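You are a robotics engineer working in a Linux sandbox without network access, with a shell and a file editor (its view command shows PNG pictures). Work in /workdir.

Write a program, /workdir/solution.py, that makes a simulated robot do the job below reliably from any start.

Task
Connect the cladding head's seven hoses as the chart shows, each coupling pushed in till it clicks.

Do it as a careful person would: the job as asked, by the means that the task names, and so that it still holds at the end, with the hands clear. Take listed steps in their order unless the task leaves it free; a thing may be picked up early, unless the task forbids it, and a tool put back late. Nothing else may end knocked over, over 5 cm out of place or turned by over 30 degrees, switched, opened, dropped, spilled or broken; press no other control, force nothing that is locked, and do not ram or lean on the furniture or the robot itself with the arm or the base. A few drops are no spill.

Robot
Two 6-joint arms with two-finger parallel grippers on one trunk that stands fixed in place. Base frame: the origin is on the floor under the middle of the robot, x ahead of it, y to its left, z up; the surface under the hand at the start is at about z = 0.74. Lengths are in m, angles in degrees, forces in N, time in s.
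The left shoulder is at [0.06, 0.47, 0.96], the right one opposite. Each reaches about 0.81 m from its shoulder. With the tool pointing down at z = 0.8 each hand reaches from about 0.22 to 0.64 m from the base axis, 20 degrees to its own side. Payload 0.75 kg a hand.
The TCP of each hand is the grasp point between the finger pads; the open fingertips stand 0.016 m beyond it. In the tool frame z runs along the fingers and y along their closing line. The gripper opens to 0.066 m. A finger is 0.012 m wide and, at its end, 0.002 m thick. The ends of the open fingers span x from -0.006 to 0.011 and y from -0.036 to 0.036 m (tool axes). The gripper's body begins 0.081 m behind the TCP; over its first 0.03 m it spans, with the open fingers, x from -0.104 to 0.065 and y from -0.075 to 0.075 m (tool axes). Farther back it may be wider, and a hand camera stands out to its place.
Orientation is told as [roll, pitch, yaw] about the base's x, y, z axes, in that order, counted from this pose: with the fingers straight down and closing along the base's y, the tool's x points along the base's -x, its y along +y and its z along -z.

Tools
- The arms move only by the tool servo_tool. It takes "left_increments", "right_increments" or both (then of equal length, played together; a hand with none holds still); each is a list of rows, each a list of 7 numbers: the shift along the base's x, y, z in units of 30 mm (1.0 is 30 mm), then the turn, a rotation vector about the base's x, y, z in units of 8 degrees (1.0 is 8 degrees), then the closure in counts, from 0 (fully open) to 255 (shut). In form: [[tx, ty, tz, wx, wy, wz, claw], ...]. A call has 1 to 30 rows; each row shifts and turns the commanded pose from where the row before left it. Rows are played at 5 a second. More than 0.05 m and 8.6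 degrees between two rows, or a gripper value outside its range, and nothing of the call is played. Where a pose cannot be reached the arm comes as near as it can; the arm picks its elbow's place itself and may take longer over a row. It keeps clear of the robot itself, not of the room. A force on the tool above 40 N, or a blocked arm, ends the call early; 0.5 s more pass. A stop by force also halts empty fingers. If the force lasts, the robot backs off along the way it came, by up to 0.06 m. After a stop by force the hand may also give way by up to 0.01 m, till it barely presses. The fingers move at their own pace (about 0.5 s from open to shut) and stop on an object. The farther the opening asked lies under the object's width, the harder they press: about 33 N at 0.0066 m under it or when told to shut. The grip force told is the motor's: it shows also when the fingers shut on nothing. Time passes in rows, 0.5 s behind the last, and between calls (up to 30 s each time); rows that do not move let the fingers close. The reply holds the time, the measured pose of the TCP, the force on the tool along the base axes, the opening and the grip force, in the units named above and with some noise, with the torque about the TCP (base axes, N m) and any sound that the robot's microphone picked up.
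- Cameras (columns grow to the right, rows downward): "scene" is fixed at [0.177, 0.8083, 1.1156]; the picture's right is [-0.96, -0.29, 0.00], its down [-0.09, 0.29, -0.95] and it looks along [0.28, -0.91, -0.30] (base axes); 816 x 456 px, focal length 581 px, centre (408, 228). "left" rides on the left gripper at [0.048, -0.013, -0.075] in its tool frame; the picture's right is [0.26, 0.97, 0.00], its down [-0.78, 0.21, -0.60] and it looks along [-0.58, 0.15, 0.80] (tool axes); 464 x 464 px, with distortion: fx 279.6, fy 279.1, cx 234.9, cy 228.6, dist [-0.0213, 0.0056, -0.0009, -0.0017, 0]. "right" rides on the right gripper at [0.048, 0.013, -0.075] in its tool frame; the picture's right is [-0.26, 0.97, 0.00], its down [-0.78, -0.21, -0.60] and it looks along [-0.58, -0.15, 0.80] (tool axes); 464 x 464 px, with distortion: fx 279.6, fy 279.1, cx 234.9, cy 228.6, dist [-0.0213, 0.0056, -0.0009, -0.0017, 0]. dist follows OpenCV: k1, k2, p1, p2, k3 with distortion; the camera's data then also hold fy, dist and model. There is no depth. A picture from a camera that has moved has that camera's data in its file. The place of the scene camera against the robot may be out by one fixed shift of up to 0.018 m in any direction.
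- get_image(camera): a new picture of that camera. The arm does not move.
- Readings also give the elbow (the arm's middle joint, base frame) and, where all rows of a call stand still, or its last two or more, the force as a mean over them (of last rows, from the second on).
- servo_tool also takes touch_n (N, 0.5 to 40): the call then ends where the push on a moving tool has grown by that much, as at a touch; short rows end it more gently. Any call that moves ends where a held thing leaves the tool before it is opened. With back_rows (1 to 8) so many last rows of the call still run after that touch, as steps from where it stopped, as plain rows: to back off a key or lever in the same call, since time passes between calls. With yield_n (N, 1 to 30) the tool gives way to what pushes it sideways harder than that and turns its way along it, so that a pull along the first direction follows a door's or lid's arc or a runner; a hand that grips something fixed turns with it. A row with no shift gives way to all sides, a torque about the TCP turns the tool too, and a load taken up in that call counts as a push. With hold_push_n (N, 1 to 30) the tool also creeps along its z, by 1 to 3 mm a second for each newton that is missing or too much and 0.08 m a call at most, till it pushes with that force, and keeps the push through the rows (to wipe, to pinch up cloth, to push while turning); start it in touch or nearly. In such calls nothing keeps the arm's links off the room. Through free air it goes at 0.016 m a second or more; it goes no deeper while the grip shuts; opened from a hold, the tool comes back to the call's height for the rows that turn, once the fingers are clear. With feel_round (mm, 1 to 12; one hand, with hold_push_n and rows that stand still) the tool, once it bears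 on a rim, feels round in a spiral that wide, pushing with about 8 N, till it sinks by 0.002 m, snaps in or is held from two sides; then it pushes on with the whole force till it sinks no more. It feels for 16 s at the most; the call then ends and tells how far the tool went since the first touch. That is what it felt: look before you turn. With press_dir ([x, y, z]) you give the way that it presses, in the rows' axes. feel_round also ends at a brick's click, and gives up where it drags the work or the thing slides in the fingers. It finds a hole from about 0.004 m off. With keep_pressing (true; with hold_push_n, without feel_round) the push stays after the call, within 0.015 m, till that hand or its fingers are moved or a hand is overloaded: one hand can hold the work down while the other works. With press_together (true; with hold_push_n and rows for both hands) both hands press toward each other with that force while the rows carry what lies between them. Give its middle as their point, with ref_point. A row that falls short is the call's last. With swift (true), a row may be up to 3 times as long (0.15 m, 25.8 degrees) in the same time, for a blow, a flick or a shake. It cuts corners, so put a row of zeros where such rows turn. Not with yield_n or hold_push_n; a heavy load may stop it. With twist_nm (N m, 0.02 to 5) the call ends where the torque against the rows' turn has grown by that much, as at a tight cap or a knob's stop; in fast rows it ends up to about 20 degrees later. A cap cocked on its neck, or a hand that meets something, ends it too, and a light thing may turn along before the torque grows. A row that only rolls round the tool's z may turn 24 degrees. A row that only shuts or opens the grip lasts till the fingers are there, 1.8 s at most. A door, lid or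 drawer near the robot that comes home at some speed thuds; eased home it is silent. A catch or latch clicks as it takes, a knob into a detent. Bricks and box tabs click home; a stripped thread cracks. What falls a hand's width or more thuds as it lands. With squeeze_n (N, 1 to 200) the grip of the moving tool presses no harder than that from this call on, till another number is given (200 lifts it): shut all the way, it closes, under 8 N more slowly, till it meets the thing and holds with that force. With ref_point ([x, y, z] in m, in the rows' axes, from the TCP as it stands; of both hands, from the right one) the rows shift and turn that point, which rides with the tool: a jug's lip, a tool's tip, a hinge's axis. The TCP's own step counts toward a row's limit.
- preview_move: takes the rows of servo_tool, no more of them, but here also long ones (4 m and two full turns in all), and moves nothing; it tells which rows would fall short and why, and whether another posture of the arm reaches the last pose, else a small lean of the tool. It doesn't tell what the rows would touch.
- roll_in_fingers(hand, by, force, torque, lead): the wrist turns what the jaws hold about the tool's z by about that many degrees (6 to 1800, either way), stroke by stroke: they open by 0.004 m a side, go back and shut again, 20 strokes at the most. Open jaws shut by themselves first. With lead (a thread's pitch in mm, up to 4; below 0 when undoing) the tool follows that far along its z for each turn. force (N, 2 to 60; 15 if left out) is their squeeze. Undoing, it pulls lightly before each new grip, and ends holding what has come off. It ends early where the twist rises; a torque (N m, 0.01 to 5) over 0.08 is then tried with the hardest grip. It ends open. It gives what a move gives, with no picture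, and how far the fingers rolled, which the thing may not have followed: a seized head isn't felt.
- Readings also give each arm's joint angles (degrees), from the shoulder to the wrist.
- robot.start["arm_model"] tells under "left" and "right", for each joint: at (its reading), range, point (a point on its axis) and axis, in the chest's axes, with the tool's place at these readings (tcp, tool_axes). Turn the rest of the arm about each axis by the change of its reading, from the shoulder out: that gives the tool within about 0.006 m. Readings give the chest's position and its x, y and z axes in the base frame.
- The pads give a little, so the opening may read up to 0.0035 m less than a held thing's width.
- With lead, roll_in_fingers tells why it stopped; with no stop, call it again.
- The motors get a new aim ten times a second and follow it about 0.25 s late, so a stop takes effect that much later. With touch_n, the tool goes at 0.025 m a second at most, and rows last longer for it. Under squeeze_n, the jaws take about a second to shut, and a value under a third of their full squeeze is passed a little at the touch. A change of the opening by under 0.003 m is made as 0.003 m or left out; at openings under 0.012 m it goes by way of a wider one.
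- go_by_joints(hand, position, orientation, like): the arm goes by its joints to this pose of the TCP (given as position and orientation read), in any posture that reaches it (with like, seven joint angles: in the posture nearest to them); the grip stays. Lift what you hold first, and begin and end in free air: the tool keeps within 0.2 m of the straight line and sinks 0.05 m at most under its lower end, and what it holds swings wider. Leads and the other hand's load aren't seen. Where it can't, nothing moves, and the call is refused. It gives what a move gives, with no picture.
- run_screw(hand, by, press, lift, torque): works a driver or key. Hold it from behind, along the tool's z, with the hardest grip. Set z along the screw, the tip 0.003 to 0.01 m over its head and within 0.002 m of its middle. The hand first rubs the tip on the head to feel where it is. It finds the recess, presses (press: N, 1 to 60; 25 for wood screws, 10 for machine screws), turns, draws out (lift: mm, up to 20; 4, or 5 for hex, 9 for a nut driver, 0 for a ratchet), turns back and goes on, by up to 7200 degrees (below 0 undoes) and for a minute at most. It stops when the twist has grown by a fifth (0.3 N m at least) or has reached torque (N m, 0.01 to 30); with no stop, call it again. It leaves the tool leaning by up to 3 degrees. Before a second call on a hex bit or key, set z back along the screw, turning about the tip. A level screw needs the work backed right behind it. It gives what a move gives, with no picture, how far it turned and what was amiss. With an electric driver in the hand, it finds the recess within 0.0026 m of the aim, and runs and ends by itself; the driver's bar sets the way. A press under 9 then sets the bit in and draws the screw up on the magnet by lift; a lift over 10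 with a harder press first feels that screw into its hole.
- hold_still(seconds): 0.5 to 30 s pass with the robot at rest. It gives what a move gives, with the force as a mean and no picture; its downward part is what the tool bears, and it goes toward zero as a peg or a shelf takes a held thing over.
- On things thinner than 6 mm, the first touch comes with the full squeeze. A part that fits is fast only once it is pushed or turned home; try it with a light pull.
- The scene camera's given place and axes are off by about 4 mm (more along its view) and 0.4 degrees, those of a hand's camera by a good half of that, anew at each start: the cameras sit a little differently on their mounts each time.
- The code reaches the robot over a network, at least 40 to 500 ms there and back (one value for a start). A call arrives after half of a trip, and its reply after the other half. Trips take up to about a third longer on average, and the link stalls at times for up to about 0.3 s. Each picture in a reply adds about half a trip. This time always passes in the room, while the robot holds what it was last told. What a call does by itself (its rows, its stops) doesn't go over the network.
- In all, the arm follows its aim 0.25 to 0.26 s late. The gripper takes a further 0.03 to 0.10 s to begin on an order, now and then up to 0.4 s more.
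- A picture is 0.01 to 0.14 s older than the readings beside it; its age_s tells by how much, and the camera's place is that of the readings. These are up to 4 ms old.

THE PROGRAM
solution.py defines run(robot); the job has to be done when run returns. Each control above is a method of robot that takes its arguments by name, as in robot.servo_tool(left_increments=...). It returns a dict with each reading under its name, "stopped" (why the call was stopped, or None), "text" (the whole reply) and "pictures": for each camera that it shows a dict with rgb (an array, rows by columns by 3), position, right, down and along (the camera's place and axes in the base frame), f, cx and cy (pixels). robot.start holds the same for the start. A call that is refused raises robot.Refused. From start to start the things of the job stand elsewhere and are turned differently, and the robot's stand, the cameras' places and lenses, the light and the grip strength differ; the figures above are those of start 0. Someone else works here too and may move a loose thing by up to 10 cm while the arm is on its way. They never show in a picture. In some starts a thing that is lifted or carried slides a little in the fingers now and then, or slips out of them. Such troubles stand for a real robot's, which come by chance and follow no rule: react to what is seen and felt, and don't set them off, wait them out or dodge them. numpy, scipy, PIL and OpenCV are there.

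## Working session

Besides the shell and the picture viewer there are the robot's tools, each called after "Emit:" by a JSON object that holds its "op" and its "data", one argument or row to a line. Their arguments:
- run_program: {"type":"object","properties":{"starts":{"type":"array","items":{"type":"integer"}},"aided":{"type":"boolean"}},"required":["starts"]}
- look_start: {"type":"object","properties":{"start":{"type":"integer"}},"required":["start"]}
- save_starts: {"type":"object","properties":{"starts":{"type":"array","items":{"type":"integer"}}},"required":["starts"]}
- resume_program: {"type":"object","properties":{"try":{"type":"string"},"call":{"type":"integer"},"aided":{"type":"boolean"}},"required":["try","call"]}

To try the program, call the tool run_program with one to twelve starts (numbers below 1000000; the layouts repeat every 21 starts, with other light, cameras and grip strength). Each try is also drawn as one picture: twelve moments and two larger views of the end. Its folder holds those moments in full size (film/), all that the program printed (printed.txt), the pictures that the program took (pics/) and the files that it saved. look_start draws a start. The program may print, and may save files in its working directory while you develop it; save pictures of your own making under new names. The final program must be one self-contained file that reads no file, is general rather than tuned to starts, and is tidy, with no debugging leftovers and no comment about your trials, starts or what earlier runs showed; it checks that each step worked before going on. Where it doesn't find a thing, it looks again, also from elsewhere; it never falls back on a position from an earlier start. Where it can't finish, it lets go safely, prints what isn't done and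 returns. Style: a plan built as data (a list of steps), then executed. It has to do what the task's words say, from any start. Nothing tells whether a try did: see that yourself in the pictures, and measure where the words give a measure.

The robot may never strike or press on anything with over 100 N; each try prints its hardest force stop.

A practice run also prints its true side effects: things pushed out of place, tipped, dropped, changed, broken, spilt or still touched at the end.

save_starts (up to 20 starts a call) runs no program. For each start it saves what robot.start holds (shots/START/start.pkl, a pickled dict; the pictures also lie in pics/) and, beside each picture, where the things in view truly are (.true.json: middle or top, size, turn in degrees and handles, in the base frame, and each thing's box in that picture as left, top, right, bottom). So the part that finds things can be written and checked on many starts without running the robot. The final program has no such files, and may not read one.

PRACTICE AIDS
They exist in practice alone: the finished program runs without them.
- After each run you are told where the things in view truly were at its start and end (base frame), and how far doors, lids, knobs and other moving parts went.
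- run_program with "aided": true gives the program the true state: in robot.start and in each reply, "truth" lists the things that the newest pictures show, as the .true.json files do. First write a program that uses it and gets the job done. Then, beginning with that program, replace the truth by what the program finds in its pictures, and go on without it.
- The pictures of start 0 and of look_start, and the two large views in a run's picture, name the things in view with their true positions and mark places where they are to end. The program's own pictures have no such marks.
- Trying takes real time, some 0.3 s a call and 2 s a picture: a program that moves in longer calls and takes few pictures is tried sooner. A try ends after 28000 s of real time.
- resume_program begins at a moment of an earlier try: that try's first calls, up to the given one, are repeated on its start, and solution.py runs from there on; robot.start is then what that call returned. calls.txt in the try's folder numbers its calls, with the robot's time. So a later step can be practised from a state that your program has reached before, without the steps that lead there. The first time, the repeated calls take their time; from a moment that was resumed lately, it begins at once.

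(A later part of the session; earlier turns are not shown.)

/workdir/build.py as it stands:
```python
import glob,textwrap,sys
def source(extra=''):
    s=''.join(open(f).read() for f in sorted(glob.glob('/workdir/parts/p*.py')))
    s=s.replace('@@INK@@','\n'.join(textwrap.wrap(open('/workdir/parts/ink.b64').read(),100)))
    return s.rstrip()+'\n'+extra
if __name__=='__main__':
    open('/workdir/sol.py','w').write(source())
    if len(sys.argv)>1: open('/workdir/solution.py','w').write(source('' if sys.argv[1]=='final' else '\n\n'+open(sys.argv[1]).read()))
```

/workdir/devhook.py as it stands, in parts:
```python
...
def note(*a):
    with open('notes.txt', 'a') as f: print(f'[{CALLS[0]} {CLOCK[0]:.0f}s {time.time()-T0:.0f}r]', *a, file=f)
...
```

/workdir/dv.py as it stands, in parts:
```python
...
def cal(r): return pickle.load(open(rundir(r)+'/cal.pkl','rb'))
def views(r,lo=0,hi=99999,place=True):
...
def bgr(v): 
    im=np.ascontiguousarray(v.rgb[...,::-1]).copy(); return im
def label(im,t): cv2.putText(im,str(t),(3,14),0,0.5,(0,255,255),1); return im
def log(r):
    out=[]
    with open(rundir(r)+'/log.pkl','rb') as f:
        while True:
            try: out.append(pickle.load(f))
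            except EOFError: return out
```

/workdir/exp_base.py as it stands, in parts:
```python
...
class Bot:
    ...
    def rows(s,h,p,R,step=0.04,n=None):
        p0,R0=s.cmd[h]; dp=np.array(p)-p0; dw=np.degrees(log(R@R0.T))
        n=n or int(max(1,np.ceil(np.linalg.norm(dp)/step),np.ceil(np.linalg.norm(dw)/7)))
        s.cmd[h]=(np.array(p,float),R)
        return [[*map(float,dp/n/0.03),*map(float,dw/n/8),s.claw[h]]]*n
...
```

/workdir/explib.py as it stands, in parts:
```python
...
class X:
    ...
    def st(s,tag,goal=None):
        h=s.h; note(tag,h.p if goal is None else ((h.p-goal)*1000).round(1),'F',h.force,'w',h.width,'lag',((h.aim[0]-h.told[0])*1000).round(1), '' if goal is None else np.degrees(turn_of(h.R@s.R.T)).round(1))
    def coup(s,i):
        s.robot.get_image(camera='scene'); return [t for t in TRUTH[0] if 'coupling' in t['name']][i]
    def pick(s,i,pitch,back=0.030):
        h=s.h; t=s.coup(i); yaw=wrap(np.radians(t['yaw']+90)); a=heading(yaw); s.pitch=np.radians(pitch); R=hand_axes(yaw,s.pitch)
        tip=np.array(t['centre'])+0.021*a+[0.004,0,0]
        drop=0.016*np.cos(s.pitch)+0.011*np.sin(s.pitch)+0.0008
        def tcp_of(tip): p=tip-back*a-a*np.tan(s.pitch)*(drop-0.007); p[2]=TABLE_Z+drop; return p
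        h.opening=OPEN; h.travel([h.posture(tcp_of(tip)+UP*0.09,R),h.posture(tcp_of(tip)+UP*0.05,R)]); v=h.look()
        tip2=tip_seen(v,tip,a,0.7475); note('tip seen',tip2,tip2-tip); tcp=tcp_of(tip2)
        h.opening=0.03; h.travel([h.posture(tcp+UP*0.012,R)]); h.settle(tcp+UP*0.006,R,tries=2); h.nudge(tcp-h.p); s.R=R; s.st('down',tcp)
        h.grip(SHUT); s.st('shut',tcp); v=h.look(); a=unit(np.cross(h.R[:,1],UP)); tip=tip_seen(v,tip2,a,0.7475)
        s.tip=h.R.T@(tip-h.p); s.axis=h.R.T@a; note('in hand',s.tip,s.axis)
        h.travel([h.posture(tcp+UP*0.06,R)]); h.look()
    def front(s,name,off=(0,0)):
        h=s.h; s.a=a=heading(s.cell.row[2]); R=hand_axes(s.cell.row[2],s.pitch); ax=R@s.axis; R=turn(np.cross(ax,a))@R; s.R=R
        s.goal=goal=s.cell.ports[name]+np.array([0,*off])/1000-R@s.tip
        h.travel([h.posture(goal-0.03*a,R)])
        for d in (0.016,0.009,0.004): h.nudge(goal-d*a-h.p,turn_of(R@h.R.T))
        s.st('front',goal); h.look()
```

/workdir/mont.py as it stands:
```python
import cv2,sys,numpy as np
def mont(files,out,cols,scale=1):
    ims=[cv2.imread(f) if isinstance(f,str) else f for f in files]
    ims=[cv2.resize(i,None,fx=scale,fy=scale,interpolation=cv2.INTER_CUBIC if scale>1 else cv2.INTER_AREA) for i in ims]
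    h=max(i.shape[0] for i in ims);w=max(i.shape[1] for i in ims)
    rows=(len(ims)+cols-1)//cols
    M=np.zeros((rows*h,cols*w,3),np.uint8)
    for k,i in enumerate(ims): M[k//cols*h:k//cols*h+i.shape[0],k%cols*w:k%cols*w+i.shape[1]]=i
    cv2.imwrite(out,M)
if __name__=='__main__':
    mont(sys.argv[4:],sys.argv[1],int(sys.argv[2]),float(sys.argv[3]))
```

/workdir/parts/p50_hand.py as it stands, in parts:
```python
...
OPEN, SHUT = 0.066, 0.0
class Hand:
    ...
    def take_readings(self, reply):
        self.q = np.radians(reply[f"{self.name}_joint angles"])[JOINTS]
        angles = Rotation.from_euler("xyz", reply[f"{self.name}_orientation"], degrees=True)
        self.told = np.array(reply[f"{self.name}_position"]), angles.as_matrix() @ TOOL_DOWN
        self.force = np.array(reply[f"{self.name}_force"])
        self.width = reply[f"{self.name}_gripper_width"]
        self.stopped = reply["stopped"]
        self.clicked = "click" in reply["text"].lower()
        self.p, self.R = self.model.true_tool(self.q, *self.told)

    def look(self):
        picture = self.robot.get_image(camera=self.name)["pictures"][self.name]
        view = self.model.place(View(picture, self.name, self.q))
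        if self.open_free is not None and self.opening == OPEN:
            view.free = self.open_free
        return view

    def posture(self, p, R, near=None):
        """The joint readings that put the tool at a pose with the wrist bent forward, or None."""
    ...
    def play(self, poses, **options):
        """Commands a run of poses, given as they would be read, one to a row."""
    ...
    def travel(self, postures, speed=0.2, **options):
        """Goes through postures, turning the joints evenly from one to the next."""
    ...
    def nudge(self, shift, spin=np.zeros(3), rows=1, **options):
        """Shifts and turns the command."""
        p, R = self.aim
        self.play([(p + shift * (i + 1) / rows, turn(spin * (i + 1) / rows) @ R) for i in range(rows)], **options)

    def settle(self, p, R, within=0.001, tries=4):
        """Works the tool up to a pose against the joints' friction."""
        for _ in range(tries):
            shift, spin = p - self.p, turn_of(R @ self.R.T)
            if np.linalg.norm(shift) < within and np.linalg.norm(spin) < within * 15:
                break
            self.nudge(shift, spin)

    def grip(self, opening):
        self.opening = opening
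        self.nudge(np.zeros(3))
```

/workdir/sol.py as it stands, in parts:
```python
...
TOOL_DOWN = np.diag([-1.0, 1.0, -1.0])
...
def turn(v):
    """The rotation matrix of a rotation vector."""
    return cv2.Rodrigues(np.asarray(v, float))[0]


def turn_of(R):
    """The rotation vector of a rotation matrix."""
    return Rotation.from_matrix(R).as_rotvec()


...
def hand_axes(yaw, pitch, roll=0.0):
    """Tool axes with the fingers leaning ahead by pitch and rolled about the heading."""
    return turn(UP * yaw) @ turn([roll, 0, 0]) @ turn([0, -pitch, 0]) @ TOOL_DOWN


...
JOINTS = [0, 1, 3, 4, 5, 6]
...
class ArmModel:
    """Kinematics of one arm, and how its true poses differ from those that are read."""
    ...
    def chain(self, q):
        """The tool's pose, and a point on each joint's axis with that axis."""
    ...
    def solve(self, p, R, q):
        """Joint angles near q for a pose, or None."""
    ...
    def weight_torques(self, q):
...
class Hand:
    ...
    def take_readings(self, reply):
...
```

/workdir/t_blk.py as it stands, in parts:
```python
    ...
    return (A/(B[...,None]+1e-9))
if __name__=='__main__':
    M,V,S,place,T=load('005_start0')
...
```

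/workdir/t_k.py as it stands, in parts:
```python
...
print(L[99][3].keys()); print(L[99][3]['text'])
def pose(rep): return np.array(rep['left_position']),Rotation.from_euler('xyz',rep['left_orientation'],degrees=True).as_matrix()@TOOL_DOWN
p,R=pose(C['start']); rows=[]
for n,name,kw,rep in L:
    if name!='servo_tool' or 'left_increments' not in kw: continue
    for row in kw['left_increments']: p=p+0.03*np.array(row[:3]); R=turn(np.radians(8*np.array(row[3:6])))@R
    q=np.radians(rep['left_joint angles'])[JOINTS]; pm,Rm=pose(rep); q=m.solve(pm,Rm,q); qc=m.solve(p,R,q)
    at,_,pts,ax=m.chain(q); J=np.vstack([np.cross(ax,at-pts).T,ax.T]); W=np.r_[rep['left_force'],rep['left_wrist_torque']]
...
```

View /workdir/tmp/a.png

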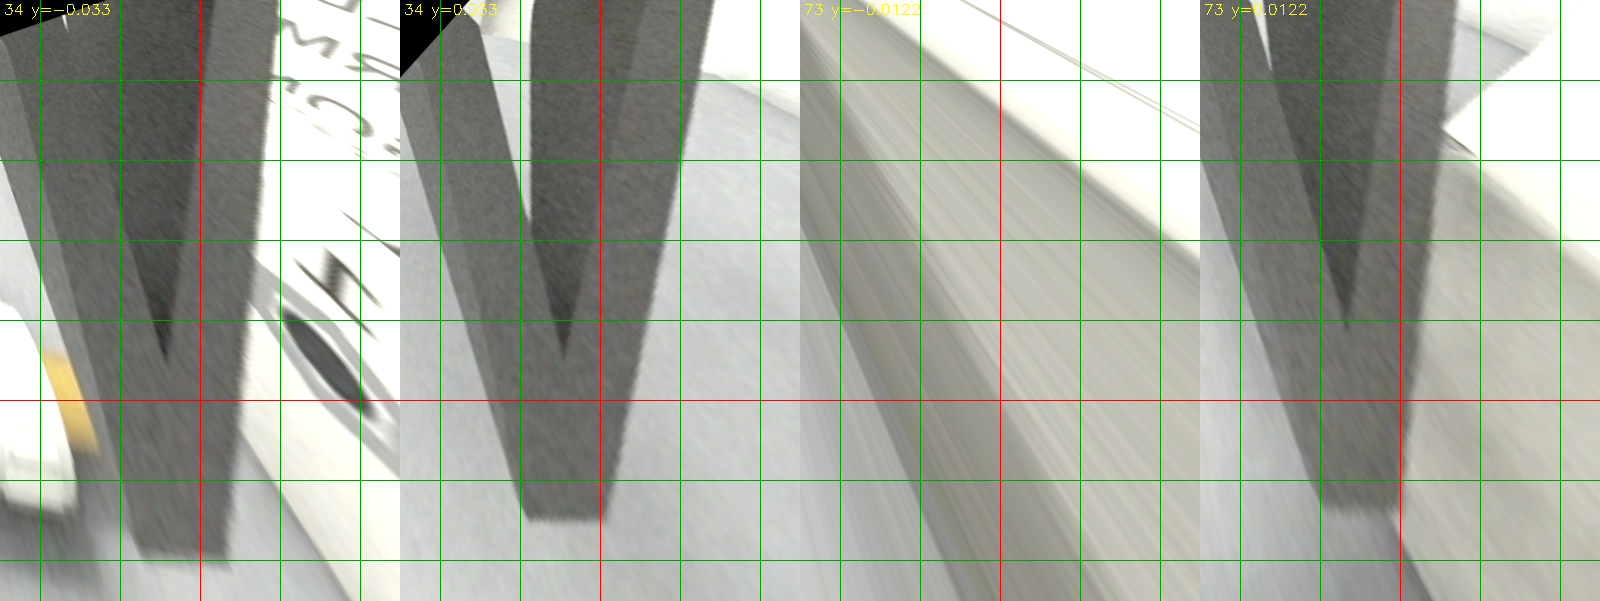

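```bash
cd /workdir
cat >> explib.py <<'E'
KJ=np.array([70,250,330,65,115,18.])
def give(h,F):
    at,_,pts,ax=h.model.chain(h.q); J=np.vstack([np.cross(ax,at-pts).T,ax.T]); d=J@(J[:3].T@F/KJ); return d[:3],d[3:]
def step(x,adv,df=0,tag='push'):
    h=x.h; e=x.goal-h.p; e-=x.a*(e@x.a); s,w=give(h,x.a*df); h.nudge(x.a*adv+e+s,turn_of(x.R@h.R.T)+w,rows=1+int(abs(df)/5))
    if tag: x.st(tag,x.goal)
def depth(x): return (x.h.p-x.goal)@x.a
E
sed -i 's/self.clicked = "click" in reply\["text"\].lower()/self.clicked = "snap" in str(reply.get("heard"))/' parts/p50_hand.py
sed -i 's/drop=0.016\*np.cos(s.pitch)+0.011\*np.sin(s.pitch)+0.0008/drop=0.016*np.cos(s.pitch)+0.0086*np.sin(s.pitch)+0.0014/' explib.py
cat > exp4.py <<'E'
exec(open('/workdir/explib.py').read())
def run(robot):
    x=X(robot); h=x.h; rng=np.random.default_rng(0)
    x.pick(0,15)
    h.travel([h.posture(np.array([0.46,x.cell.ports['1'][1],0.82]),hand_axes(0,x.pitch))]); q0=h.q.copy(); note('dither')
    for k in range(24):
        p,R=h.model.chain(q0+np.radians(rng.uniform(-1,1,6)*[0.6,1.5,1.5,1.5,1.5,1.5]))[:2]; h.play([(p,R)])
    for off in ((1.5,0),(0,1.5),(0,-1.5),(-2.5,0),(0,2.5),(0,-2.5),(0,0)):
        x.front('1',off); f0=-h.force@x.a
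        step(x,0.003,tag=''); step(x,0.003,tag='p0')
        for k in range(5):
            step(x,0.0015,2.5,tag='')
            if depth(x)>0.008 or -h.force@x.a>f0+9: break
        x.st(f'OFF {off} k {k}',x.goal); h.look()
        if off!=(0,0):
            step(x,-0.008,f0+h.force@x.a,tag='')
            while depth(x)>-0.003: step(x,-0.005,-2,tag='')
    d=depth(x); step(x,0,f0+h.force@x.a,'relax'); h.grip(0.021); x.st('open',x.goal); h.look(); note(x.coup(0))
    x.goal=x.goal-x.a*0.025
    h.settle(x.goal+x.a*0.007,x.R,tries=2); h.grip(SHUT); x.st('regrip',x.goal); h.look()
    for k in range(14):
        step(x,0.0005,6 if k<2 else 3)
        if h.clicked or -h.force@x.a>35: break
    h.look(); note(x.coup(0)); step(x,0,h.force@x.a,'relax')
    for k in range(14):
        step(x,-0.0005,-2.5,'pull')
        if depth(x)<0: break
E
python3 build.py exp4.py
```

```text
(no output)
```

Emit:
{"op": "run_program", "data": {
  "starts": [21,5,20,13],
  "aided": true
}}

```text
start 21: the program ran to its end; ended at 160 s after 192 calls; force stops 1, the hardest at 48 N; side effects: none; picture: runs/009_start21/film.png
truly, at the start (base frame, m): white hose middle [0.355, 0.31, 0.744]; white hose coupling middle [0.48, 0.326, 0.747], turned -95.0 degrees; white hose coupling middle [0.475, 0.272, 0.747], turned -95.0 degrees; white hose middle [0.382, 0.116, 0.748]; white hose coupling middle [0.43, 0.228, 0.747], turned -33.0 degrees; white hose coupling middle [0.443, 0.222, 0.747], turned -21.0 degrees; white hose middle [0.331, 0.006, 0.744]; white hose coupling middle [0.45, -0.034, 0.747], turned -121.0 degrees; white hose coupling middle [0.423, -0.081, 0.747], turned -121.0 degrees; white hose middle [0.352, -0.303, 0.744]; white hose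 coupling middle [0.462, -0.249, 0.747], turned -70.0 degrees; white hose coupling middle [0.48, -0.299, 0.747], turned -70.0 degrees; blue hose middle [0.29, -0.142, 0.744]; blue hose coupling middle [0.415, -0.136, 0.747], turned -100.0 degrees; blue hose coupling middle [0.406, -0.189, 0.747], turned -100.0 degrees; red hose middle [0.274, -0.379, 0.744]
truly, at the end (base frame, m): white hose middle [0.388, 0.266, 0.744]; white hose coupling middle [0.51, 0.294, 0.747], turned -87.0 degrees; white hose coupling middle [0.51, 0.265, 0.747], turned -78.0 degrees; white hose middle [0.383, 0.116, 0.748]; white hose coupling middle [0.43, 0.228, 0.747], turned -35.0 degrees; white hose coupling middle [0.444, 0.222, 0.747], turned -21.0 degrees; white hose middle [0.331, 0.006, 0.744]; white hose coupling middle [0.45, -0.034, 0.747], turned -121.0 degrees; white hose coupling middle [0.423, -0.081, 0.747], turned -121.0 degrees; white hose middle [0.352, -0.303, 0.744]; white hose coupling middle [0.462, -0.249, 0.747], turned -70.0 degrees; white hose coupling middle [0.48, -0.299, 0.747], turned -70.0 degrees; blue hose middle [0.29, -0.142, 0.744]; blue hose coupling middle [0.415, -0.136, 0.747], turned -100.0 degrees; blue hose coupling middle [0.406, -0.189, 0.747], turned -100.0 degrees; red hose middle [0.274, -0.379, 0.744]

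start 5: the program ran to its end; ended at 158 s after 189 calls; force stops 1, the hardest at 46 N; side effects: none; picture: runs/009_start5/film.png
truly, at the start (base frame, m): white hose middle [0.388, 0.263, 0.744]; white hose coupling middle [0.512, 0.288, 0.747], turned -91.0 degrees; white hose coupling middle [0.511, 0.234, 0.747], turned -91.0 degrees; white hose middle [0.387, 0.147, 0.744]; white hose coupling middle [0.513, 0.154, 0.747], turned -99.0 degrees; white hose coupling middle [0.504, 0.101, 0.747], turned -99.0 degrees; white hose middle [0.369, -0.139, 0.749]; white hose coupling middle [0.472, -0.064, 0.747], turned -65.0 degrees; white hose coupling middle [0.491, -0.113, 0.747], turned -65.0 degrees; white hose middle [0.278, -0.345, 0.745]; white hose coupling middle [0.389, -0.285, 0.747], turned -72.0 degrees; white hose coupling middle [0.397, -0.319, 0.747], turned -65.0 degrees; blue hose middle [0.387, -0.152, 0.744]; blue hose coupling middle [0.507, -0.191, 0.747], turned -120.0 degrees; blue hose coupling middle [0.48, -0.238, 0.747], turned -120.0 degrees; red hose middle [0.319, -0.411, 0.746]
truly, at the end (base frame, m): white hose middle [0.388, 0.213, 0.744]; white hose coupling middle [0.514, 0.217, 0.747], turned -99.0 degrees; white hose coupling middle [0.506, 0.19, 0.747], turned -86.0 degrees; white hose middle [0.387, 0.143, 0.744]; white hose coupling middle [0.513, 0.154, 0.747], turned -98.0 degrees; white hose coupling middle [0.504, 0.101, 0.747], turned -99.0 degrees; white hose middle [0.369, -0.139, 0.749]; white hose coupling middle [0.491, -0.113, 0.747], turned -65.0 degrees; white hose middle [0.278, -0.345, 0.745]; white hose coupling middle [0.389, -0.285, 0.747], turned -72.0 degrees;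 white hose coupling middle [0.397, -0.319, 0.747], turned -65.0 degrees; blue hose middle [0.387, -0.152, 0.744]; blue hose coupling middle [0.507, -0.191, 0.747], turned -120.0 degrees; blue hose coupling middle [0.48, -0.238, 0.747], turned -120.0 degrees; red hose middle [0.319, -0.411, 0.746]; red hose coupling middle [0.443, -0.432, 0.747], turned -111.0 degrees

start 20: the program ran to its end; ended at 160 s after 188 calls; force stops 0; side effects: hs white hose is still touched; picture: runs/009_start20/film.png
truly, at the start (base frame, m): white hose middle [0.287, 0.423, 0.744]; white hose coupling middle [0.413, 0.418, 0.747], turned -105.0 degrees; white hose coupling middle [0.399, 0.366, 0.747], turned -105.0 degrees; white hose middle [0.35, 0.258, 0.744]; white hose coupling middle [0.469, 0.297, 0.747], turned -84.0 degrees; white hose coupling middle [0.475, 0.243, 0.747], turned -84.0 degrees; white hose middle [0.338, 0.046, 0.744]; white hose coupling middle [0.463, 0.066, 0.747], turned -93.0 degrees; white hose coupling middle [0.459, 0.012, 0.747], turned -93.0 degrees; white hose middle [0.359, -0.169, 0.744]; white hose coupling middle [0.484, -0.154, 0.747], turned -96.0 degrees; white hose coupling middle [0.478, -0.208, 0.747], turned -96.0 degrees; blue hose middle [0.308, -0.042, 0.744]; blue hose coupling middle [0.434, -0.039, 0.747], turned -101.0 degrees; blue hose coupling middle [0.424, -0.092, 0.747], turned -101.0 degrees; red hose middle [0.3, -0.294, 0.744]
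truly, at the end (base frame, m): white hose middle [0.385, 0.333, 0.75]; white hose coupling middle [0.503, 0.36, 0.765], turned -91.0 degrees; white hose coupling middle [0.511, 0.307, 0.747], turned -90.0 degrees; white hose middle [0.35, 0.258, 0.744]; white hose coupling middle [0.469, 0.297, 0.747], turned -84.0 degrees; white hose coupling middle [0.475, 0.243, 0.747], turned -84.0 degrees; white hose middle [0.338, 0.046, 0.744]; white hose coupling middle [0.463, 0.066, 0.747], turned -93.0 degrees; white hose coupling middle [0.459, 0.012, 0.747], turned -93.0 degrees; white hose middle [0.359, -0.169, 0.744]; white hose coupling middle [0.484, -0.154, 0.747], turned -96.0 degrees; white hose coupling middle [0.478, -0.208, 0.747], turned -96.0 degrees; blue hose middle [0.308, -0.042, 0.744]; blue hose coupling middle [0.434, -0.039, 0.747], turned -101.0 degrees; blue hose coupling middle [0.424, -0.092, 0.747], turned -101.0 degrees; red hose middle [0.3, -0.294, 0.744]

start 13: the program ran to its end; ended at 164 s after 188 calls; force stops 1, the hardest at 43 N; side effects: none; picture: runs/009_start13/film.png
truly, at the start (base frame, m): white hose middle [0.3, 0.319, 0.744]; white hose coupling middle [0.424, 0.336, 0.747], turned -94.0 degrees; white hose coupling middle [0.42, 0.282, 0.747], turned -94.0 degrees; white hose middle [0.291, 0.233, 0.744]; white hose coupling middle [0.415, 0.207, 0.747], turned -115.0 degrees; white hose coupling middle [0.392, 0.158, 0.747], turned -115.0 degrees; white hose middle [0.334, -0.072, 0.744]; white hose coupling middle [0.455, -0.039, 0.747], turned -87.0 degrees; white hose coupling middle [0.458, -0.093, 0.747], turned -87.0 degrees; white hose middle [0.281, -0.307, 0.746]; white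 hose coupling middle [0.387, -0.246, 0.747], turned -71.0 degrees; white hose coupling middle [0.402, -0.277, 0.747], turned -65.0 degrees; blue hose middle [0.381, -0.24, 0.744]; blue hose coupling middle [0.493, -0.18, 0.747], turned -75.0 degrees; blue hose coupling middle [0.506, -0.233, 0.747], turned -73.0 degrees; red hose middle [0.394, -0.336, 0.746]
truly, at the end (base frame, m): white hose middle [0.389, 0.261, 0.744]; white hose coupling middle [0.516, 0.265, 0.747], turned -100.0 degrees; white hose coupling middle [0.504, 0.222, 0.747], turned -93.0 degrees; white hose middle [0.285, 0.223, 0.744]; white hose coupling middle [0.408, 0.205, 0.747], turned -108.0 degrees; white hose coupling middle [0.392, 0.158, 0.747], turned -112.0 degrees; white hose middle [0.334, -0.072, 0.744]; white hose coupling middle [0.455, -0.039, 0.747], turned -87.0 degrees; white hose coupling middle [0.458, -0.093, 0.747], turned -87.0 degrees; white hose middle [0.281, -0.307, 0.746]; white hose coupling middle [0.387, -0.246, 0.747], turned -71.0 degrees; white hose coupling middle [0.402, -0.277, 0.747], turned -65.0 degrees; blue hose middle [0.381, -0.24, 0.744]; blue hose coupling middle [0.493, -0.18, 0.747], turned -75.0 degrees; blue hose coupling middle [0.506, -0.233, 0.747], turned -73.0 degrees; red hose middle [0.394, -0.336, 0.746]
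```

```bash
cd /workdir; for s in 21 5 20 13; do echo == $s; grep -E "gauge|in hand|down|front|OFF|>>|open|regrip|centre" runs/009_start$s/notes.txt | sed 's/lag.*//' | cut -c1-125; done; ls -l --time-style=full-iso runs/009*/cal.pkl runs/009*/log.pkl | cut -c40-
```

```text
== 21
[30 35s 41r] gauge 14 [7, 6] seen 14 holes 42 bad [0.2272 0.6556 1.2046] row [ 0.5466  0.2656 -0.008 ] ['B', 'D', 'A', 'C']
[38 49s 49r] down [-1.2 -0.3  0.9] F [-1.5  1.7  1.3] w 0.0301 
[40 50s 50r] in hand [-0.0299 -0.0003  0.0208] [-0.967   0.      0.2547]
[71 75s 85r] front [-4.   0.9 -0.6] F [-2.6  1.  -0.5] w 0.0126 
[76 78s 90r] OFF (1.5, 0) k 1 [-0.4 -1.  -1.3] F [-12.3   2.4  -1.3] w 0.0126 
[82 82s 97r] front [-4.7 -1.6  0.7] F [-2.2  1.8 -0.1] w 0.0126 
[90 88s 106r] OFF (0, 1.5) k 4 [ 8.  -0.3  0. ] F [-14.9   1.3  -3.3] w 0.0126 
[98 94s 115r] front [-4.1  0.4 -0. ] F [-2.9  1.2 -0.4] w 0.0126 
[104 98s 120r] OFF (0, -1.5) k 2 [-0.1 -1.5 -1.1] F [-16.9   1.1   3.1] w 0.0126 
[110 102s 127r] front [-3.7 -0.5  0.4] F [-2.9  1.3  0.7] w 0.0126 
[115 105s 131r] OFF (-2.5, 0) k 1 [-0.1 -0.7 -1.6] F [-12.4   0.7  -1. ] w 0.0126 
[121 110s 139r] front [-3.5  0.4  0.2] F [-3.   2.   0.4] w 0.0126 
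[128 114s 146r] OFF (0, 2.5) k 3 [ 7.2 -0.8  0.3] F [-13.7   1.2  -2.2] w 0.0126 
[136 120s 155r] front [-4.6 -0.9 -0.3] F [-1.9  1.9  0.6] w 0.0126 
[141 123s 160r] OFF (0, -2.5) k 1 [ 0.2 -0.  -1.6] F [-12.6   2.5  -0.7] w 0.0126 
[147 128s 167r] front [-3.5  0.  -0.6] F [-3.2  1.6 -0.1] w 0.0126 
[153 132s 172r] OFF (0, 0) k 2 [ 0.2 -1.6 -3.1] F [-12.9  -1.    0.7] w 0.0126 
[156 134s 175r] open [ 4.1  6.3 -2.6] F [ 1.2 -0.1 -1.4] w 0.0206 
[158 134s 176r] {'name': 'white hose coupling', 'centre': [0.51, 0.294, 0.747], 'size': [0.014, 0.014, 0.042], 'yaw': -87.0, 
[161 137s 177r] regrip [ 6.4  0.1 -0.7] F [ 2.8 -1.8 -1.3] w 0.0 
[175 148s 183r]    >> stopped in row 1 (left hand): the force on the tool passed its limit at 48 N (the readings are from aft
[178 149s 185r] {'name': 'white hose coupling', 'centre': [0.51, 0.294, 0.747], 'size': [0.014, 0.014, 0.042], 'yaw': -87.0, 
== 5
[30 36s 40r] gauge 14 [6, 6] seen 14 holes 41 bad [0.3582 0.8454 1.0448] row [0.5359 0.2182 0.0003] ['B', 'D', 'A', 'C']
[38 49s 47r] down [ 0.6 -1.1  2.6] F [-2.5  0.9  2.1] w 0.03 
[40 50s 48r] in hand [-0.028   0.0004  0.0216] [-0.9674  0.      0.2534]
[71 74s 86r] front [-4.1 -0.3 -1.5] F [-2.5  2.3  0.2] w 0.0126 
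[78 79s 93r] OFF (1.5, 0) k 3 [ 8.3 -1.2  0.3] F [-11.5  -0.2   1.4] w 0.0126 
[86 85s 103r] front [-5.2 -1.1  0.1] F [-2.9  2.8 -0.4] w 0.0126 
[92 89s 108r] OFF (0, 1.5) k 2 [ 1.  -0.5 -1.5] F [-15.5   3.8   0.7] w 0.0126 
[98 94s 116r] front [-3.4 -0.5 -0.2] F [-2.9  2.6  0.6] w 0.0126 
[106 99s 124r] OFF (0, -1.5) k 4 [ 7.8 -0.   0.1] F [-14.8   1.9  -1.4] w 0.0126 
[114 105s 133r] front [-3.7  0.2 -0.2] F [-2.5  2.1  0.8] w 0.0126 
[119 108s 138r] OFF (-2.5, 0) k 1 [ 0.7 -1.5 -0.7] F [-13.4   1.3   2.1] w 0.0126 
[125 113s 145r] front [-4.4 -1.4 -1.3] F [-1.8  2.1  0.5] w 0.0126 
[130 116s 149r] OFF (0, 2.5) k 1 [ 0.9 -1.1 -1. ] F [-12.9   2.4   1.6] w 0.0126 
[136 120s 157r] front [-3.  -0.7  0.4] F [-2.9  1.2  1.1] w 0.0126 
[142 124s 163r] OFF (0, -2.5) k 2 [ 5.3 -0.1 -0.6] F [-12.6   2.5  -1. ] w 0.0126 
[149 130s 171r] front [-4.1 -1.8  0.6] F [-2.8  0.5  0.3] w 0.0126 
[155 134s 175r] OFF (0, 0) k 2 [ 1.2 -0.1 -1.6] F [-13.9   2.5  -1.6] w 0.0126 
[158 136s 178r] open [ 2.4 -2.4 -1.4] F [ 0.4 -0.2 -0.8] w 0.0207 
[160 136s 179r] {'name': 'white hose coupling', 'centre': [0.514, 0.217, 0.747], 'size': [0.014, 0.014, 0.042], 'yaw': -99.0,
[163 138s 180r] regrip [ 6.7 -0.8  0.9] F [ 3.5 -2.6 -1.4] w 0.0 
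[175 148s 185r]    >> stopped in row 1 (left hand): the force on the tool passed its limit at 46 N (the readings are from aft
[180 150s 187r] {'name': 'white hose coupling', 'centre': [0.514, 0.217, 0.747], 'size': [0.014, 0.014, 0.042], 'yaw': -99.0,
== 20
[30 36s 39r] gauge 14 [6, 6] seen 14 holes 42 bad [0.3276 0.5363 0.7378] row [0.5405 0.3742 0.0085] ['B', 'D', 'A', 'C']
[38 49s 46r] down [-3.9  1.  -0.8] F [-2.9 -0.2  5.5] w 0.0301 
[40 50s 48r] in hand [-0.0332 -0.0001  0.0194] [-0.9692  0.      0.2464]
[71 75s 84r] front [-3.3 -0.3  0.2] F [-3.3 -0.7  0.8] w 0.0126 
[78 80s 91r] OFF (1.5, 0) k 3 [ 6.7 -1.2  0.4] F [-12.4  -0.8  -2.1] w 0.0125 
[85 85s 99r] front [-3.9  0.8 -0.2] F [-3.2  1.7 -0.9] w 0.0126 
[90 88s 104r] OFF (0, 1.5) k 1 [-0.2 -0.3 -2.4] F [-13.4   1.   -1.7] w 0.0126 
[96 93s 111r] front [-4.3 -0.   0.6] F [-2.   1.   0.2] w 0.0126 
[103 98s 117r] OFF (0, -1.5) k 3 [6.8 0.2 1.4] F [-11.1   0.7  -1.9] w 0.0126 
[111 104s 127r] front [-2.9 -0.9  0.1] F [-2.6  1.5  0.6] w 0.0126 
[116 107s 131r] OFF (-2.5, 0) k 1 [-0.6 -0.1 -3. ] F [-11.6   1.    0.9] w 0.0126 
[122 112s 138r] front [-3.7 -0.8 -0.5] F [-1.6  0.4  1. ] w 0.0126 
[127 115s 142r] OFF (0, 2.5) k 1 [ 0.  -0.3 -1.7] F [-15.5   1.2   0.2] w 0.0126 
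[133 119s 149r] front [-3.5 -0.4  0.2] F [-1.8  0.9  0.2] w 0.0126 
[141 125s 157r] OFF (0, -2.5) k 4 [7.1 0.2 1.3] F [-17.8  -0.7  -0.7] w 0.0126 
[149 132s 166r] front [-3.6  1.2  0.6] F [-1.3  0.3  0.2] w 0.0126 
[156 136s 173r] OFF (0, 0) k 3 [6.6 0.  1.2] F [-10.4   0.4  -2.7] w 0.0126 
[159 138s 175r] open [ 8.6 -0.3  2.9] F [-1.8 -0.2  0. ] w 0.0206 
[161 138s 176r] {'name': 'white hose coupling', 'centre': [0.526, 0.37, 0.778], 'size': [0.014, 0.014, 0.042], 'yaw': -90.0, 
[164 141s 179r] regrip [7.6 0.5 0.2] F [ 3.6 -0.8 -0.3] w 0.0046 
[173 148s 190r]    >> None ['heard: snap']
[175 148s 191r] {'name': 'white hose coupling', 'centre': [0.533, 0.37, 0.778], 'size': [0.014, 0.014, 0.042], 'yaw': -91.0, 
[188 160s 206r]    >> None ['heard: pop']
== 13
[30 36s 40r] gauge 14 [6, 6] seen 14 holes 41 bad [0.3484 0.9408 1.7058] row [0.5373 0.2726 0.0108] ['B', 'D', 'A', 'C']
[38 50s 47r] down [-0.7 -0.5  0.7] F [-2.   0.   1.8] w 0.03 
[40 51s 49r] in hand [-0.0287 -0.0007  0.0207] [-0.9656 -0.      0.2601]
[71 77s 87r] front [-4.1 -1.3  0. ] F [-2.8  0.8  0.3] w 0.0125 
[76 80s 92r] OFF (1.5, 0) k 1 [-0.8  0.3 -1.8] F [-15.5   2.5  -1. ] w 0.0125 
[82 85s 99r] front [-2.7 -0.9  0.9] F [-2.3  1.6  1. ] w 0.0125 
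[89 90s 107r] OFF (0, 1.5) k 3 [ 6.9  0.7 -0.8] F [-12.5   1.4  -2.1] w 0.0125 
[96 96s 115r] front [-4.9 -0.6 -1. ] F [-2.7  2.2 -0.3] w 0.0125 
[103 100s 122r] OFF (0, -1.5) k 3 [6.8 0.7 0.1] F [-14.4   1.8   1.6] w 0.0125 
[111 107s 131r] front [-3.3 -0.8 -0.4] F [-3.2  2.   1. ] w 0.0126 
[116 110s 136r] OFF (-2.5, 0) k 1 [-1.  -1.5 -0.9] F [-15.6   1.6   1.3] w 0.0126 
[122 115s 143r] front [-4.   0.   0.4] F [-2.5  1.2  0.6] w 0.0126 
[127 118s 147r] OFF (0, 2.5) k 1 [-1.  -0.7 -1.4] F [-13.7   0.8  -0.7] w 0.0126 
[133 123s 154r] front [-4.7 -0.9  0. ] F [-3.2  1.4  0.7] w 0.0126 
[138 126s 159r] OFF (0, -2.5) k 1 [ 0.1 -0.  -1.9] F [-14.    3.1   0.4] w 0.0126 
[144 131s 167r] front [-3.6  0.  -0.1] F [-3.1  1.9  1. ] w 0.0126 
[150 135s 172r] OFF (0, 0) k 2 [-0.3 -0.  -1.5] F [-15.9   3.4  -0.4] w 0.0126 
[153 138s 175r] open [-0.2 -2.5 -1.6] F [-1.1  0.2  0.1] w 0.0206 
[155 138s 176r] {'name': 'white hose coupling', 'centre': [0.516, 0.265, 0.747], 'size': [0.014, 0.014, 0.042], 'yaw': -100.0
[158 140s 177r] regrip [ 6.2  0.7 -0.3] F [ 1.7 -2.5 -0.7] w 0.0 
[172 152s 183r]    >> stopped in row 1 (left hand): the force on the tool passed its limit at 43 N (the readings are from aft
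[175 152s 185r] {'name': 'white hose coupling', 'centre': [0.516, 0.265, 0.747], 'size': [0.014, 0.014, 0.042], 'yaw': -100.0
2-29 00:34:55.854915634 +0000 runs/009_start13/cal.pkl
2-29 00:37:26.104737091 +0000 runs/009_start13/log.pkl
2-29 00:34:55.331922205 +0000 runs/009_start20/cal.pkl
2-29 00:37:42.213654783 +0000 runs/009_start20/log.pkl
2-29 00:34:57.194295062 +0000 runs/009_start21/cal.pkl
2-29 00:37:26.293508536 +0000 runs/009_start21/log.pkl
2-29 00:34:55.655922219 +0000 runs/009_start5/cal.pkl
2-29 00:37:27.113834452 +0000 runs/009_start5/log.pkl
```

```bash
cd /workdir; python3 -c "
from dv import *
ims=[]
for s in (21,5):
    V=views(f'009_start{s}',39,156)
    V=[V[i] for i in (0,1,2,3,4,5,6,7,14,15)]
    ims+=[label(bgr(v)[125:285,165:285].copy(),v.n) for v in V]
mont(ims,'tmp/a.png',10,1.3)
"; grep -A22 regrip runs/009_start20/notes.txt | cut -c1-130 | grep -v centre
```

```text
[164 141s 179r] regrip [7.6 0.5 0.2] F [ 3.6 -0.8 -0.3] w 0.0046 lag [-0.3 -0.2  1.1] [-0.3 -0.   0.1]
[166 142s 181r] push [8.1 1.  0.4] F [-0.9  0.   0.7] w 0.0046 lag [5.9 1.3 4.8] [-0.  -0.2 -0. ]
[167 143s 182r] push [9.  0.8 1.4] F [-6.3  0.1 -0.3] w 0.0046 lag [11.8  3.   7.4] [-0.  -0.4 -0. ]
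[168 144s 183r] push [10.4  0.3  3. ] F [-11.9   0.8  -1.6] w 0.0046 lag [14.   4.   6.4] [-0.1 -0.2  0. ]
[169 145s 185r] push [11.5  0.5  3.3] F [-17.8   1.9  -0.9] w 0.0046 lag [16.5  4.8  5.2] [-0.1 -0.4  0.4]
[170 146s 186r] push [13.6 -0.4  1.7] F [-19.8   0.3   1. ] w 0.0046 lag [18.   6.6  5.5] [ 0.1 -0.4 -0.1]
[171 147s 187r] push [14.2 -1.1  0.7] F [-21.4   1.2   1.3] w 0.0046 lag [21.   9.1  6.9] [-0.1 -0.3 -0.4]
[172 148s 188r] push [15.   0.3 -0.8] F [-25.2   1.5   1.4] w 0.0046 lag [23.8 10.3  9.7] [ 0.1 -0.3  0.1]
[173 148s 190r]    >> None ['heard: snap']
[173 148s 190r] push [19.   0.7  1.3] F [-23.7   0.6   0.3] w 0.0046 lag [23.4 11.  10.5] [-0.1 -0.3  0.1]
[176 150s 193r] relax [15.3  0.4 -1.1] F [-5.   1.8  2. ] w 0.0046 lag [ 2.6  0.4 -4.6] [ 0.2  0.8 -0.1]
[177 151s 194r] pull [15.1 -0.2 -1.4] F [-2.4  0.6  2.2] w 0.0046 lag [-0.3 -0.4 -4.9] [ 0.   0.6 -0.1]
[178 152s 196r] pull [14.3 -0.2 -3. ] F [1.9 0.2 3. ] w 0.0046 lag [-2.6 -1.  -3.5] [0.2 0.2 0.3]
[179 153s 197r] pull [13.3 -0.6 -2.2] F [5.1 0.2 0.6] w 0.0046 lag [-4.7 -1.4 -3. ] [0.  0.1 0.1]
[180 153s 198r] pull [12.4 -0.7 -1.3] F [ 9.4 -0.2 -2.4] w 0.0046 lag [-6.9 -1.7 -3.4] [-0.2  0.  -0.2]
[181 154s 199r] pull [12.2 -0.5 -0.9] F [ 9.8  0.  -1.6] w 0.0046 lag [-9.8 -2.2 -4.2] [-0.  -0.1 -0.2]
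[182 155s 200r] pull [11.6 -0.2  0.4] F [13.  -0.9 -2.5] w 0.0046 lag [-12.4  -3.   -6.3] [-0.  -0.2  0.3]
[183 156s 201r] pull [10.2 -0.2  0.8] F [16.6  0.3 -1.4] w 0.0046 lag [-14.1  -3.8  -8.7] [ 0.1  0.1 -0.3]
[184 157s 202r] pull [10.3 -0.4  0.8] F [18.8 -1.2 -1.8] w 0.0046 lag [-17.3  -4.3 -11.2] [ 0.1  0.  -0.1]
[185 157s 203r] pull [ 9.9 -0.4  0.7] F [18.5 -1.5 -1. ] w 0.0046 lag [-20.   -4.9 -13.5] [-0.1 -0.1  0.2]
[186 158s 204r] pull [ 9.6 -0.2  0.6] F [20.3 -1.9 -1. ] w 0.0046 lag [-22.8  -5.7 -15.8] [-0.1 -0.1  0.1]
[187 159s 205r] pull [ 7.9 -0.5 -0.4] F [20.6  0.  -1.1] w 0.0046 lag [-24.2  -6.1 -17. ] [-0.1  0.1 -0.3]
```

View /workdir/tmp/a.png

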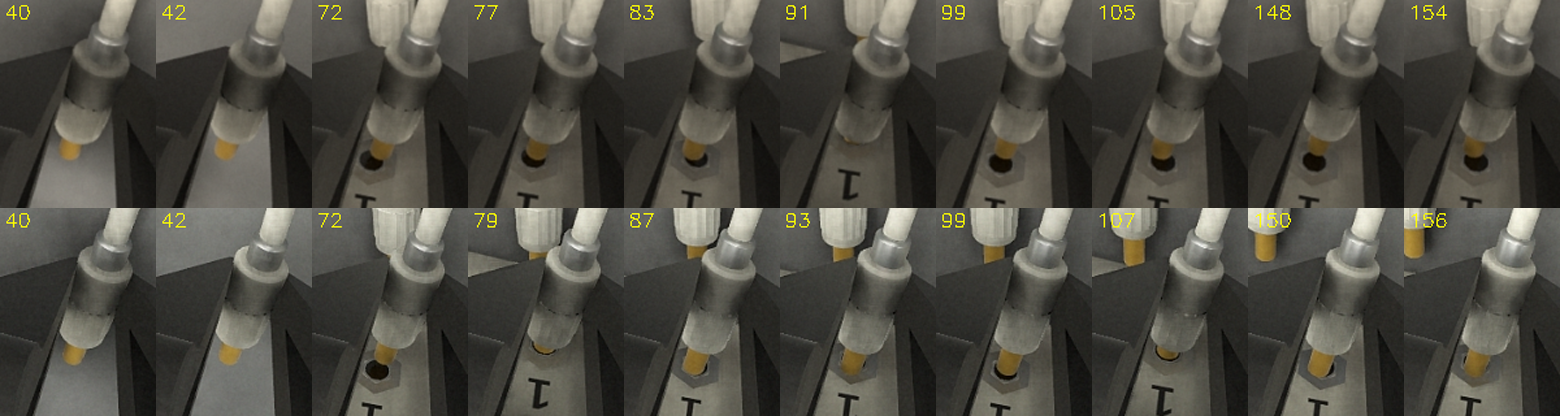

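```bash
cd /workdir; cat > t_k2.py <<'E'
from dv import *
def lags(r,hand='left'):
    L=log(r); C=cal(r); m=ArmModel(C['start'],hand)
    def pose(rep): return np.array(rep[hand+'_position']),Rotation.from_euler('xyz',rep[hand+'_orientation'],degrees=True).as_matrix()@TOOL_DOWN
    p,R=pose(C['start']); rows=[]
    for n,name,kw,rep in L:
        if name!='servo_tool' or hand+'_increments' not in kw: continue
        for row in kw[hand+'_increments']: p=p+0.03*np.array(row[:3]); R=turn(np.radians(8*np.array(row[3:6])))@R
        q=np.radians(rep[hand+'_joint angles'])[JOINTS]; pm,Rm=pose(rep)
        if rep['stopped']: p,R=pm,Rm
        q=m.solve(pm,Rm,q); qc=m.solve(p,R,q)
        if q is None or qc is None: continue
        rows.append(np.r_[n,np.degrees(q),np.degrees(qc),m.weight_torques(q)])
    return np.array(rows)
if __name__=='__main__':
  ims=[]
  for s in (21,5,20,13):
    A=lags(f'009_start{s}'); B=A[(A[:,0]>=43)&(A[:,0]<=67)]
    dq=np.diff(B[:,1:7],axis=0); lag=(B[:,7:13]-B[:,1:7])[1:]
    for j in range(6):
        im=np.full((220,250,3),255,np.uint8); cv2.line(im,(125,0),(125,220),(200,200,200)); 
        for g in (-2,-1,0,1,2): cv2.line(im,(0,110-g*45),(250,110-g*45),(200,200,200))
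        for a,b in zip(dq[:,j],lag[:,j]): cv2.circle(im,(int(125+a*60),int(110-b*45)),3,(200,0,0),-1)
        cv2.putText(im,f'{s} j{j+1}',(3,14),0,0.5,(0,0,0),1); ims.append(im)
  mont(ims,'tmp/a.png',6)
E
python3 t_k2.py
```

```text
(no output)
```

View /workdir/tmp/a.png

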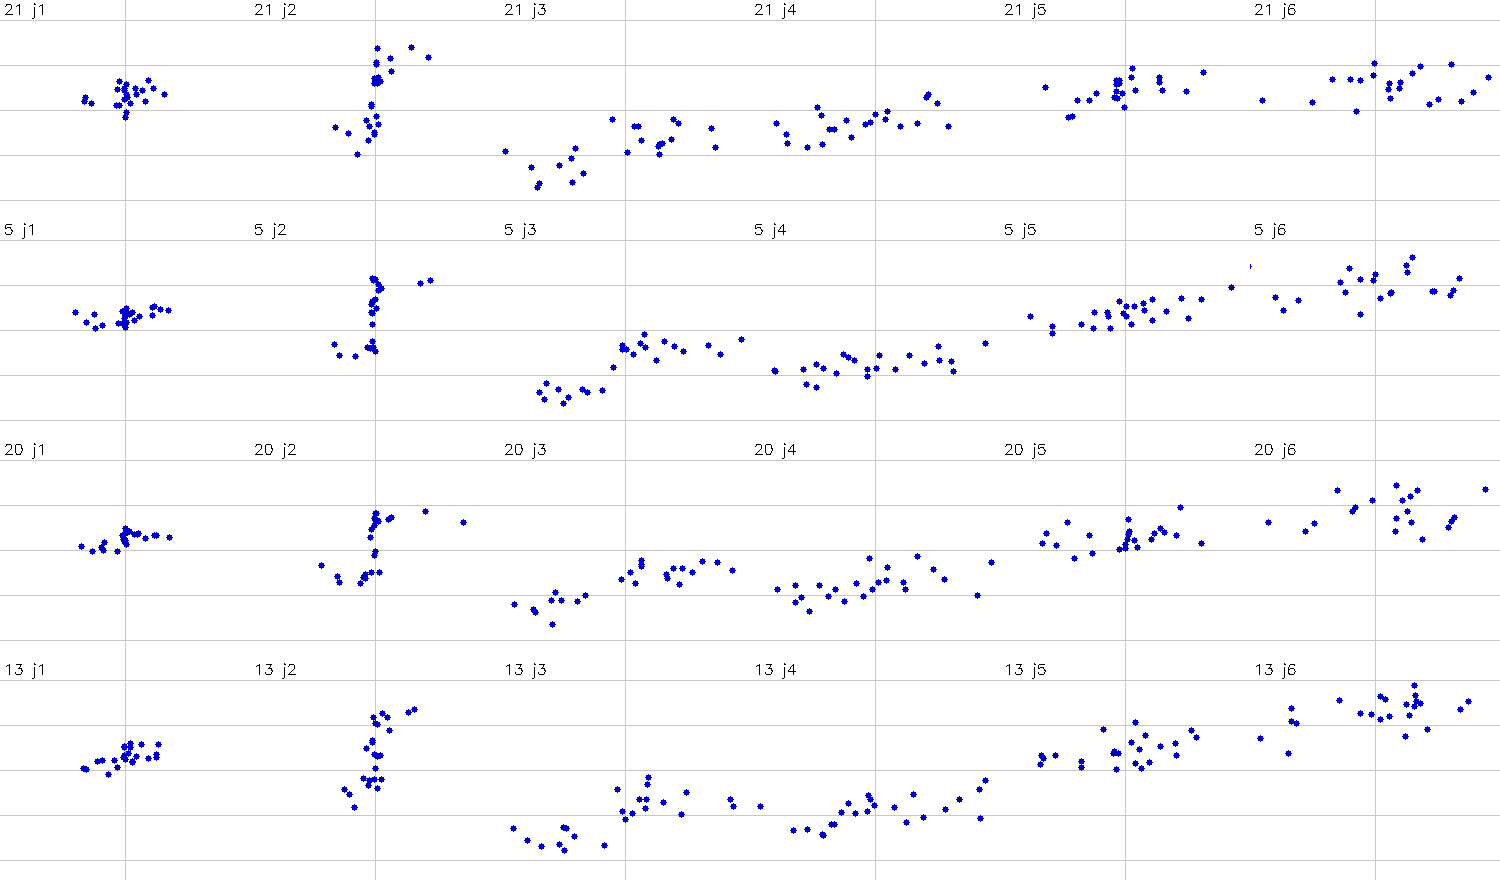

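```bash
cd /workdir; cat > exp5.py <<'E'
exec(open('/workdir/explib.py').read())
def run(robot):
    x=X(robot); h=x.h
    x.pick(0,15)
    for off,push,rad in (((0,0),10,3),((2,0),10,4),((0,2),6,4),((0,-2),10,4),((-2,1),4,4),((0,0),12,3)):
        x.front('1',off); f0=-h.force@x.a; step(x,0.002,tag='p0')
        r=x.robot.servo_tool(left_increments=[[0,0,0,0,0,0,255]]*5,hold_push_n=push,feel_round=rad,press_dir=[float(c) for c in x.a]); h.take_readings(r); h.aim=h.told
        x.st(f'OFF {off} {push}',x.goal); h.look()
        step(x,-0.006,f0+h.force@x.a,tag='back')
        for k in range(5):
            if depth(x)>-0.003: step(x,-0.005,-2,tag='')
E
python3 build.py exp5.py
```

```text
(no output)
```

Emit:
{"op": "run_program", "data": {
  "starts": [21,20],
  "aided": true
}}

```text
start 21: the program ran to its end; ended at 148 s after 107 calls; force stops 0; side effects: hs white a is still touched; picture: runs/010_start21/film.png
truly, at the start (base frame, m): white hose middle [0.355, 0.31, 0.744]; white hose coupling middle [0.48, 0.326, 0.747], turned -95.0 degrees; white hose coupling middle [0.475, 0.272, 0.747], turned -95.0 degrees; white hose middle [0.382, 0.116, 0.748]; white hose coupling middle [0.43, 0.228, 0.747], turned -33.0 degrees; white hose coupling middle [0.443, 0.222, 0.747], turned -21.0 degrees; white hose middle [0.331, 0.006, 0.744]; white hose coupling middle [0.45, -0.034, 0.747], turned -121.0 degrees; white hose coupling middle [0.423, -0.081, 0.747], turned -121.0 degrees; white hose middle [0.352, -0.303, 0.744]; white hose coupling middle [0.462, -0.249, 0.747], turned -70.0 degrees; white hose coupling middle [0.48, -0.299, 0.747], turned -70.0 degrees; blue hose middle [0.29, -0.142, 0.744]; blue hose coupling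 middle [0.415, -0.136, 0.747], turned -100.0 degrees; blue hose coupling middle [0.406, -0.189, 0.747], turned -100.0 degrees; red hose middle [0.274, -0.379, 0.744]
truly, at the end (base frame, m): white hose middle [0.388, 0.255, 0.749]; white hose coupling middle [0.505, 0.267, 0.77], turned -91.0 degrees; white hose coupling middle [0.511, 0.269, 0.747], turned -76.0 degrees; white hose middle [0.383, 0.116, 0.748]; white hose coupling middle [0.43, 0.228, 0.747], turned -33.0 degrees; white hose coupling middle [0.443, 0.222, 0.747], turned -20.0 degrees; white hose middle [0.331, 0.006, 0.744]; white hose coupling middle [0.45, -0.034, 0.747], turned -121.0 degrees; white hose coupling middle [0.423, -0.081, 0.747], turned -121.0 degrees; white hose middle [0.352, -0.303, 0.744]; white hose coupling middle [0.462, -0.249, 0.747], turned -70.0 degrees; white hose coupling middle [0.48, -0.299, 0.747], turned -70.0 degrees; blue hose middle [0.29, -0.142, 0.744]; blue hose coupling middle [0.415, -0.136, 0.747], turned -100.0 degrees; blue hose coupling middle [0.406, -0.189, 0.747], turned -100.0 degrees; red hose middle [0.274, -0.379, 0.744]

start 20: the program ran to its end; ended at 174 s after 109 calls; force stops 0; side effects: hs white a is still touched; picture: runs/010_start20/film.png
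truly, at the start (base frame, m): white hose middle [0.287, 0.423, 0.744]; white hose coupling middle [0.413, 0.418, 0.747], turned -105.0 degrees; white hose coupling middle [0.399, 0.366, 0.747], turned -105.0 degrees; white hose middle [0.35, 0.258, 0.744]; white hose coupling middle [0.469, 0.297, 0.747], turned -84.0 degrees; white hose coupling middle [0.475, 0.243, 0.747], turned -84.0 degrees; white hose middle [0.338, 0.046, 0.744]; white hose coupling middle [0.463, 0.066, 0.747], turned -93.0 degrees; white hose coupling middle [0.459, 0.012, 0.747], turned -93.0 degrees; white hose middle [0.359, -0.169, 0.744]; white hose coupling middle [0.484, -0.154, 0.747], turned -96.0 degrees; white hose coupling middle [0.478, -0.208, 0.747], turned -96.0 degrees; blue hose middle [0.308, -0.042, 0.744]; blue hose coupling middle [0.434, -0.039, 0.747], turned -101.0 degrees; blue hose coupling middle [0.424, -0.092, 0.747], turned -101.0 degrees; red hose middle [0.3, -0.294, 0.744]
truly, at the end (base frame, m): white hose middle [0.387, 0.343, 0.75]; white hose coupling middle [0.506, 0.368, 0.776], turned -91.0 degrees; white hose coupling middle [0.511, 0.307, 0.747], turned -95.0 degrees; white hose middle [0.35, 0.258, 0.744]; white hose coupling middle [0.469, 0.297, 0.747], turned -84.0 degrees; white hose coupling middle [0.475, 0.243, 0.747], turned -84.0 degrees; white hose middle [0.338, 0.046, 0.744]; white hose coupling middle [0.463, 0.066, 0.747], turned -93.0 degrees; white hose coupling middle [0.459, 0.012, 0.747], turned -93.0 degrees; white hose middle [0.359, -0.169, 0.744]; white hose coupling middle [0.484, -0.154, 0.747], turned -96.0 degrees; white hose coupling middle [0.478, -0.208, 0.747], turned -96.0 degrees; blue hose middle [0.308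, -0.042, 0.744]; blue hose coupling middle [0.434, -0.039, 0.747], turned -101.0 degrees; blue hose coupling middle [0.424, -0.092, 0.747], turned -101.0 degrees; red hose middle [0.3, -0.294, 0.744]
```

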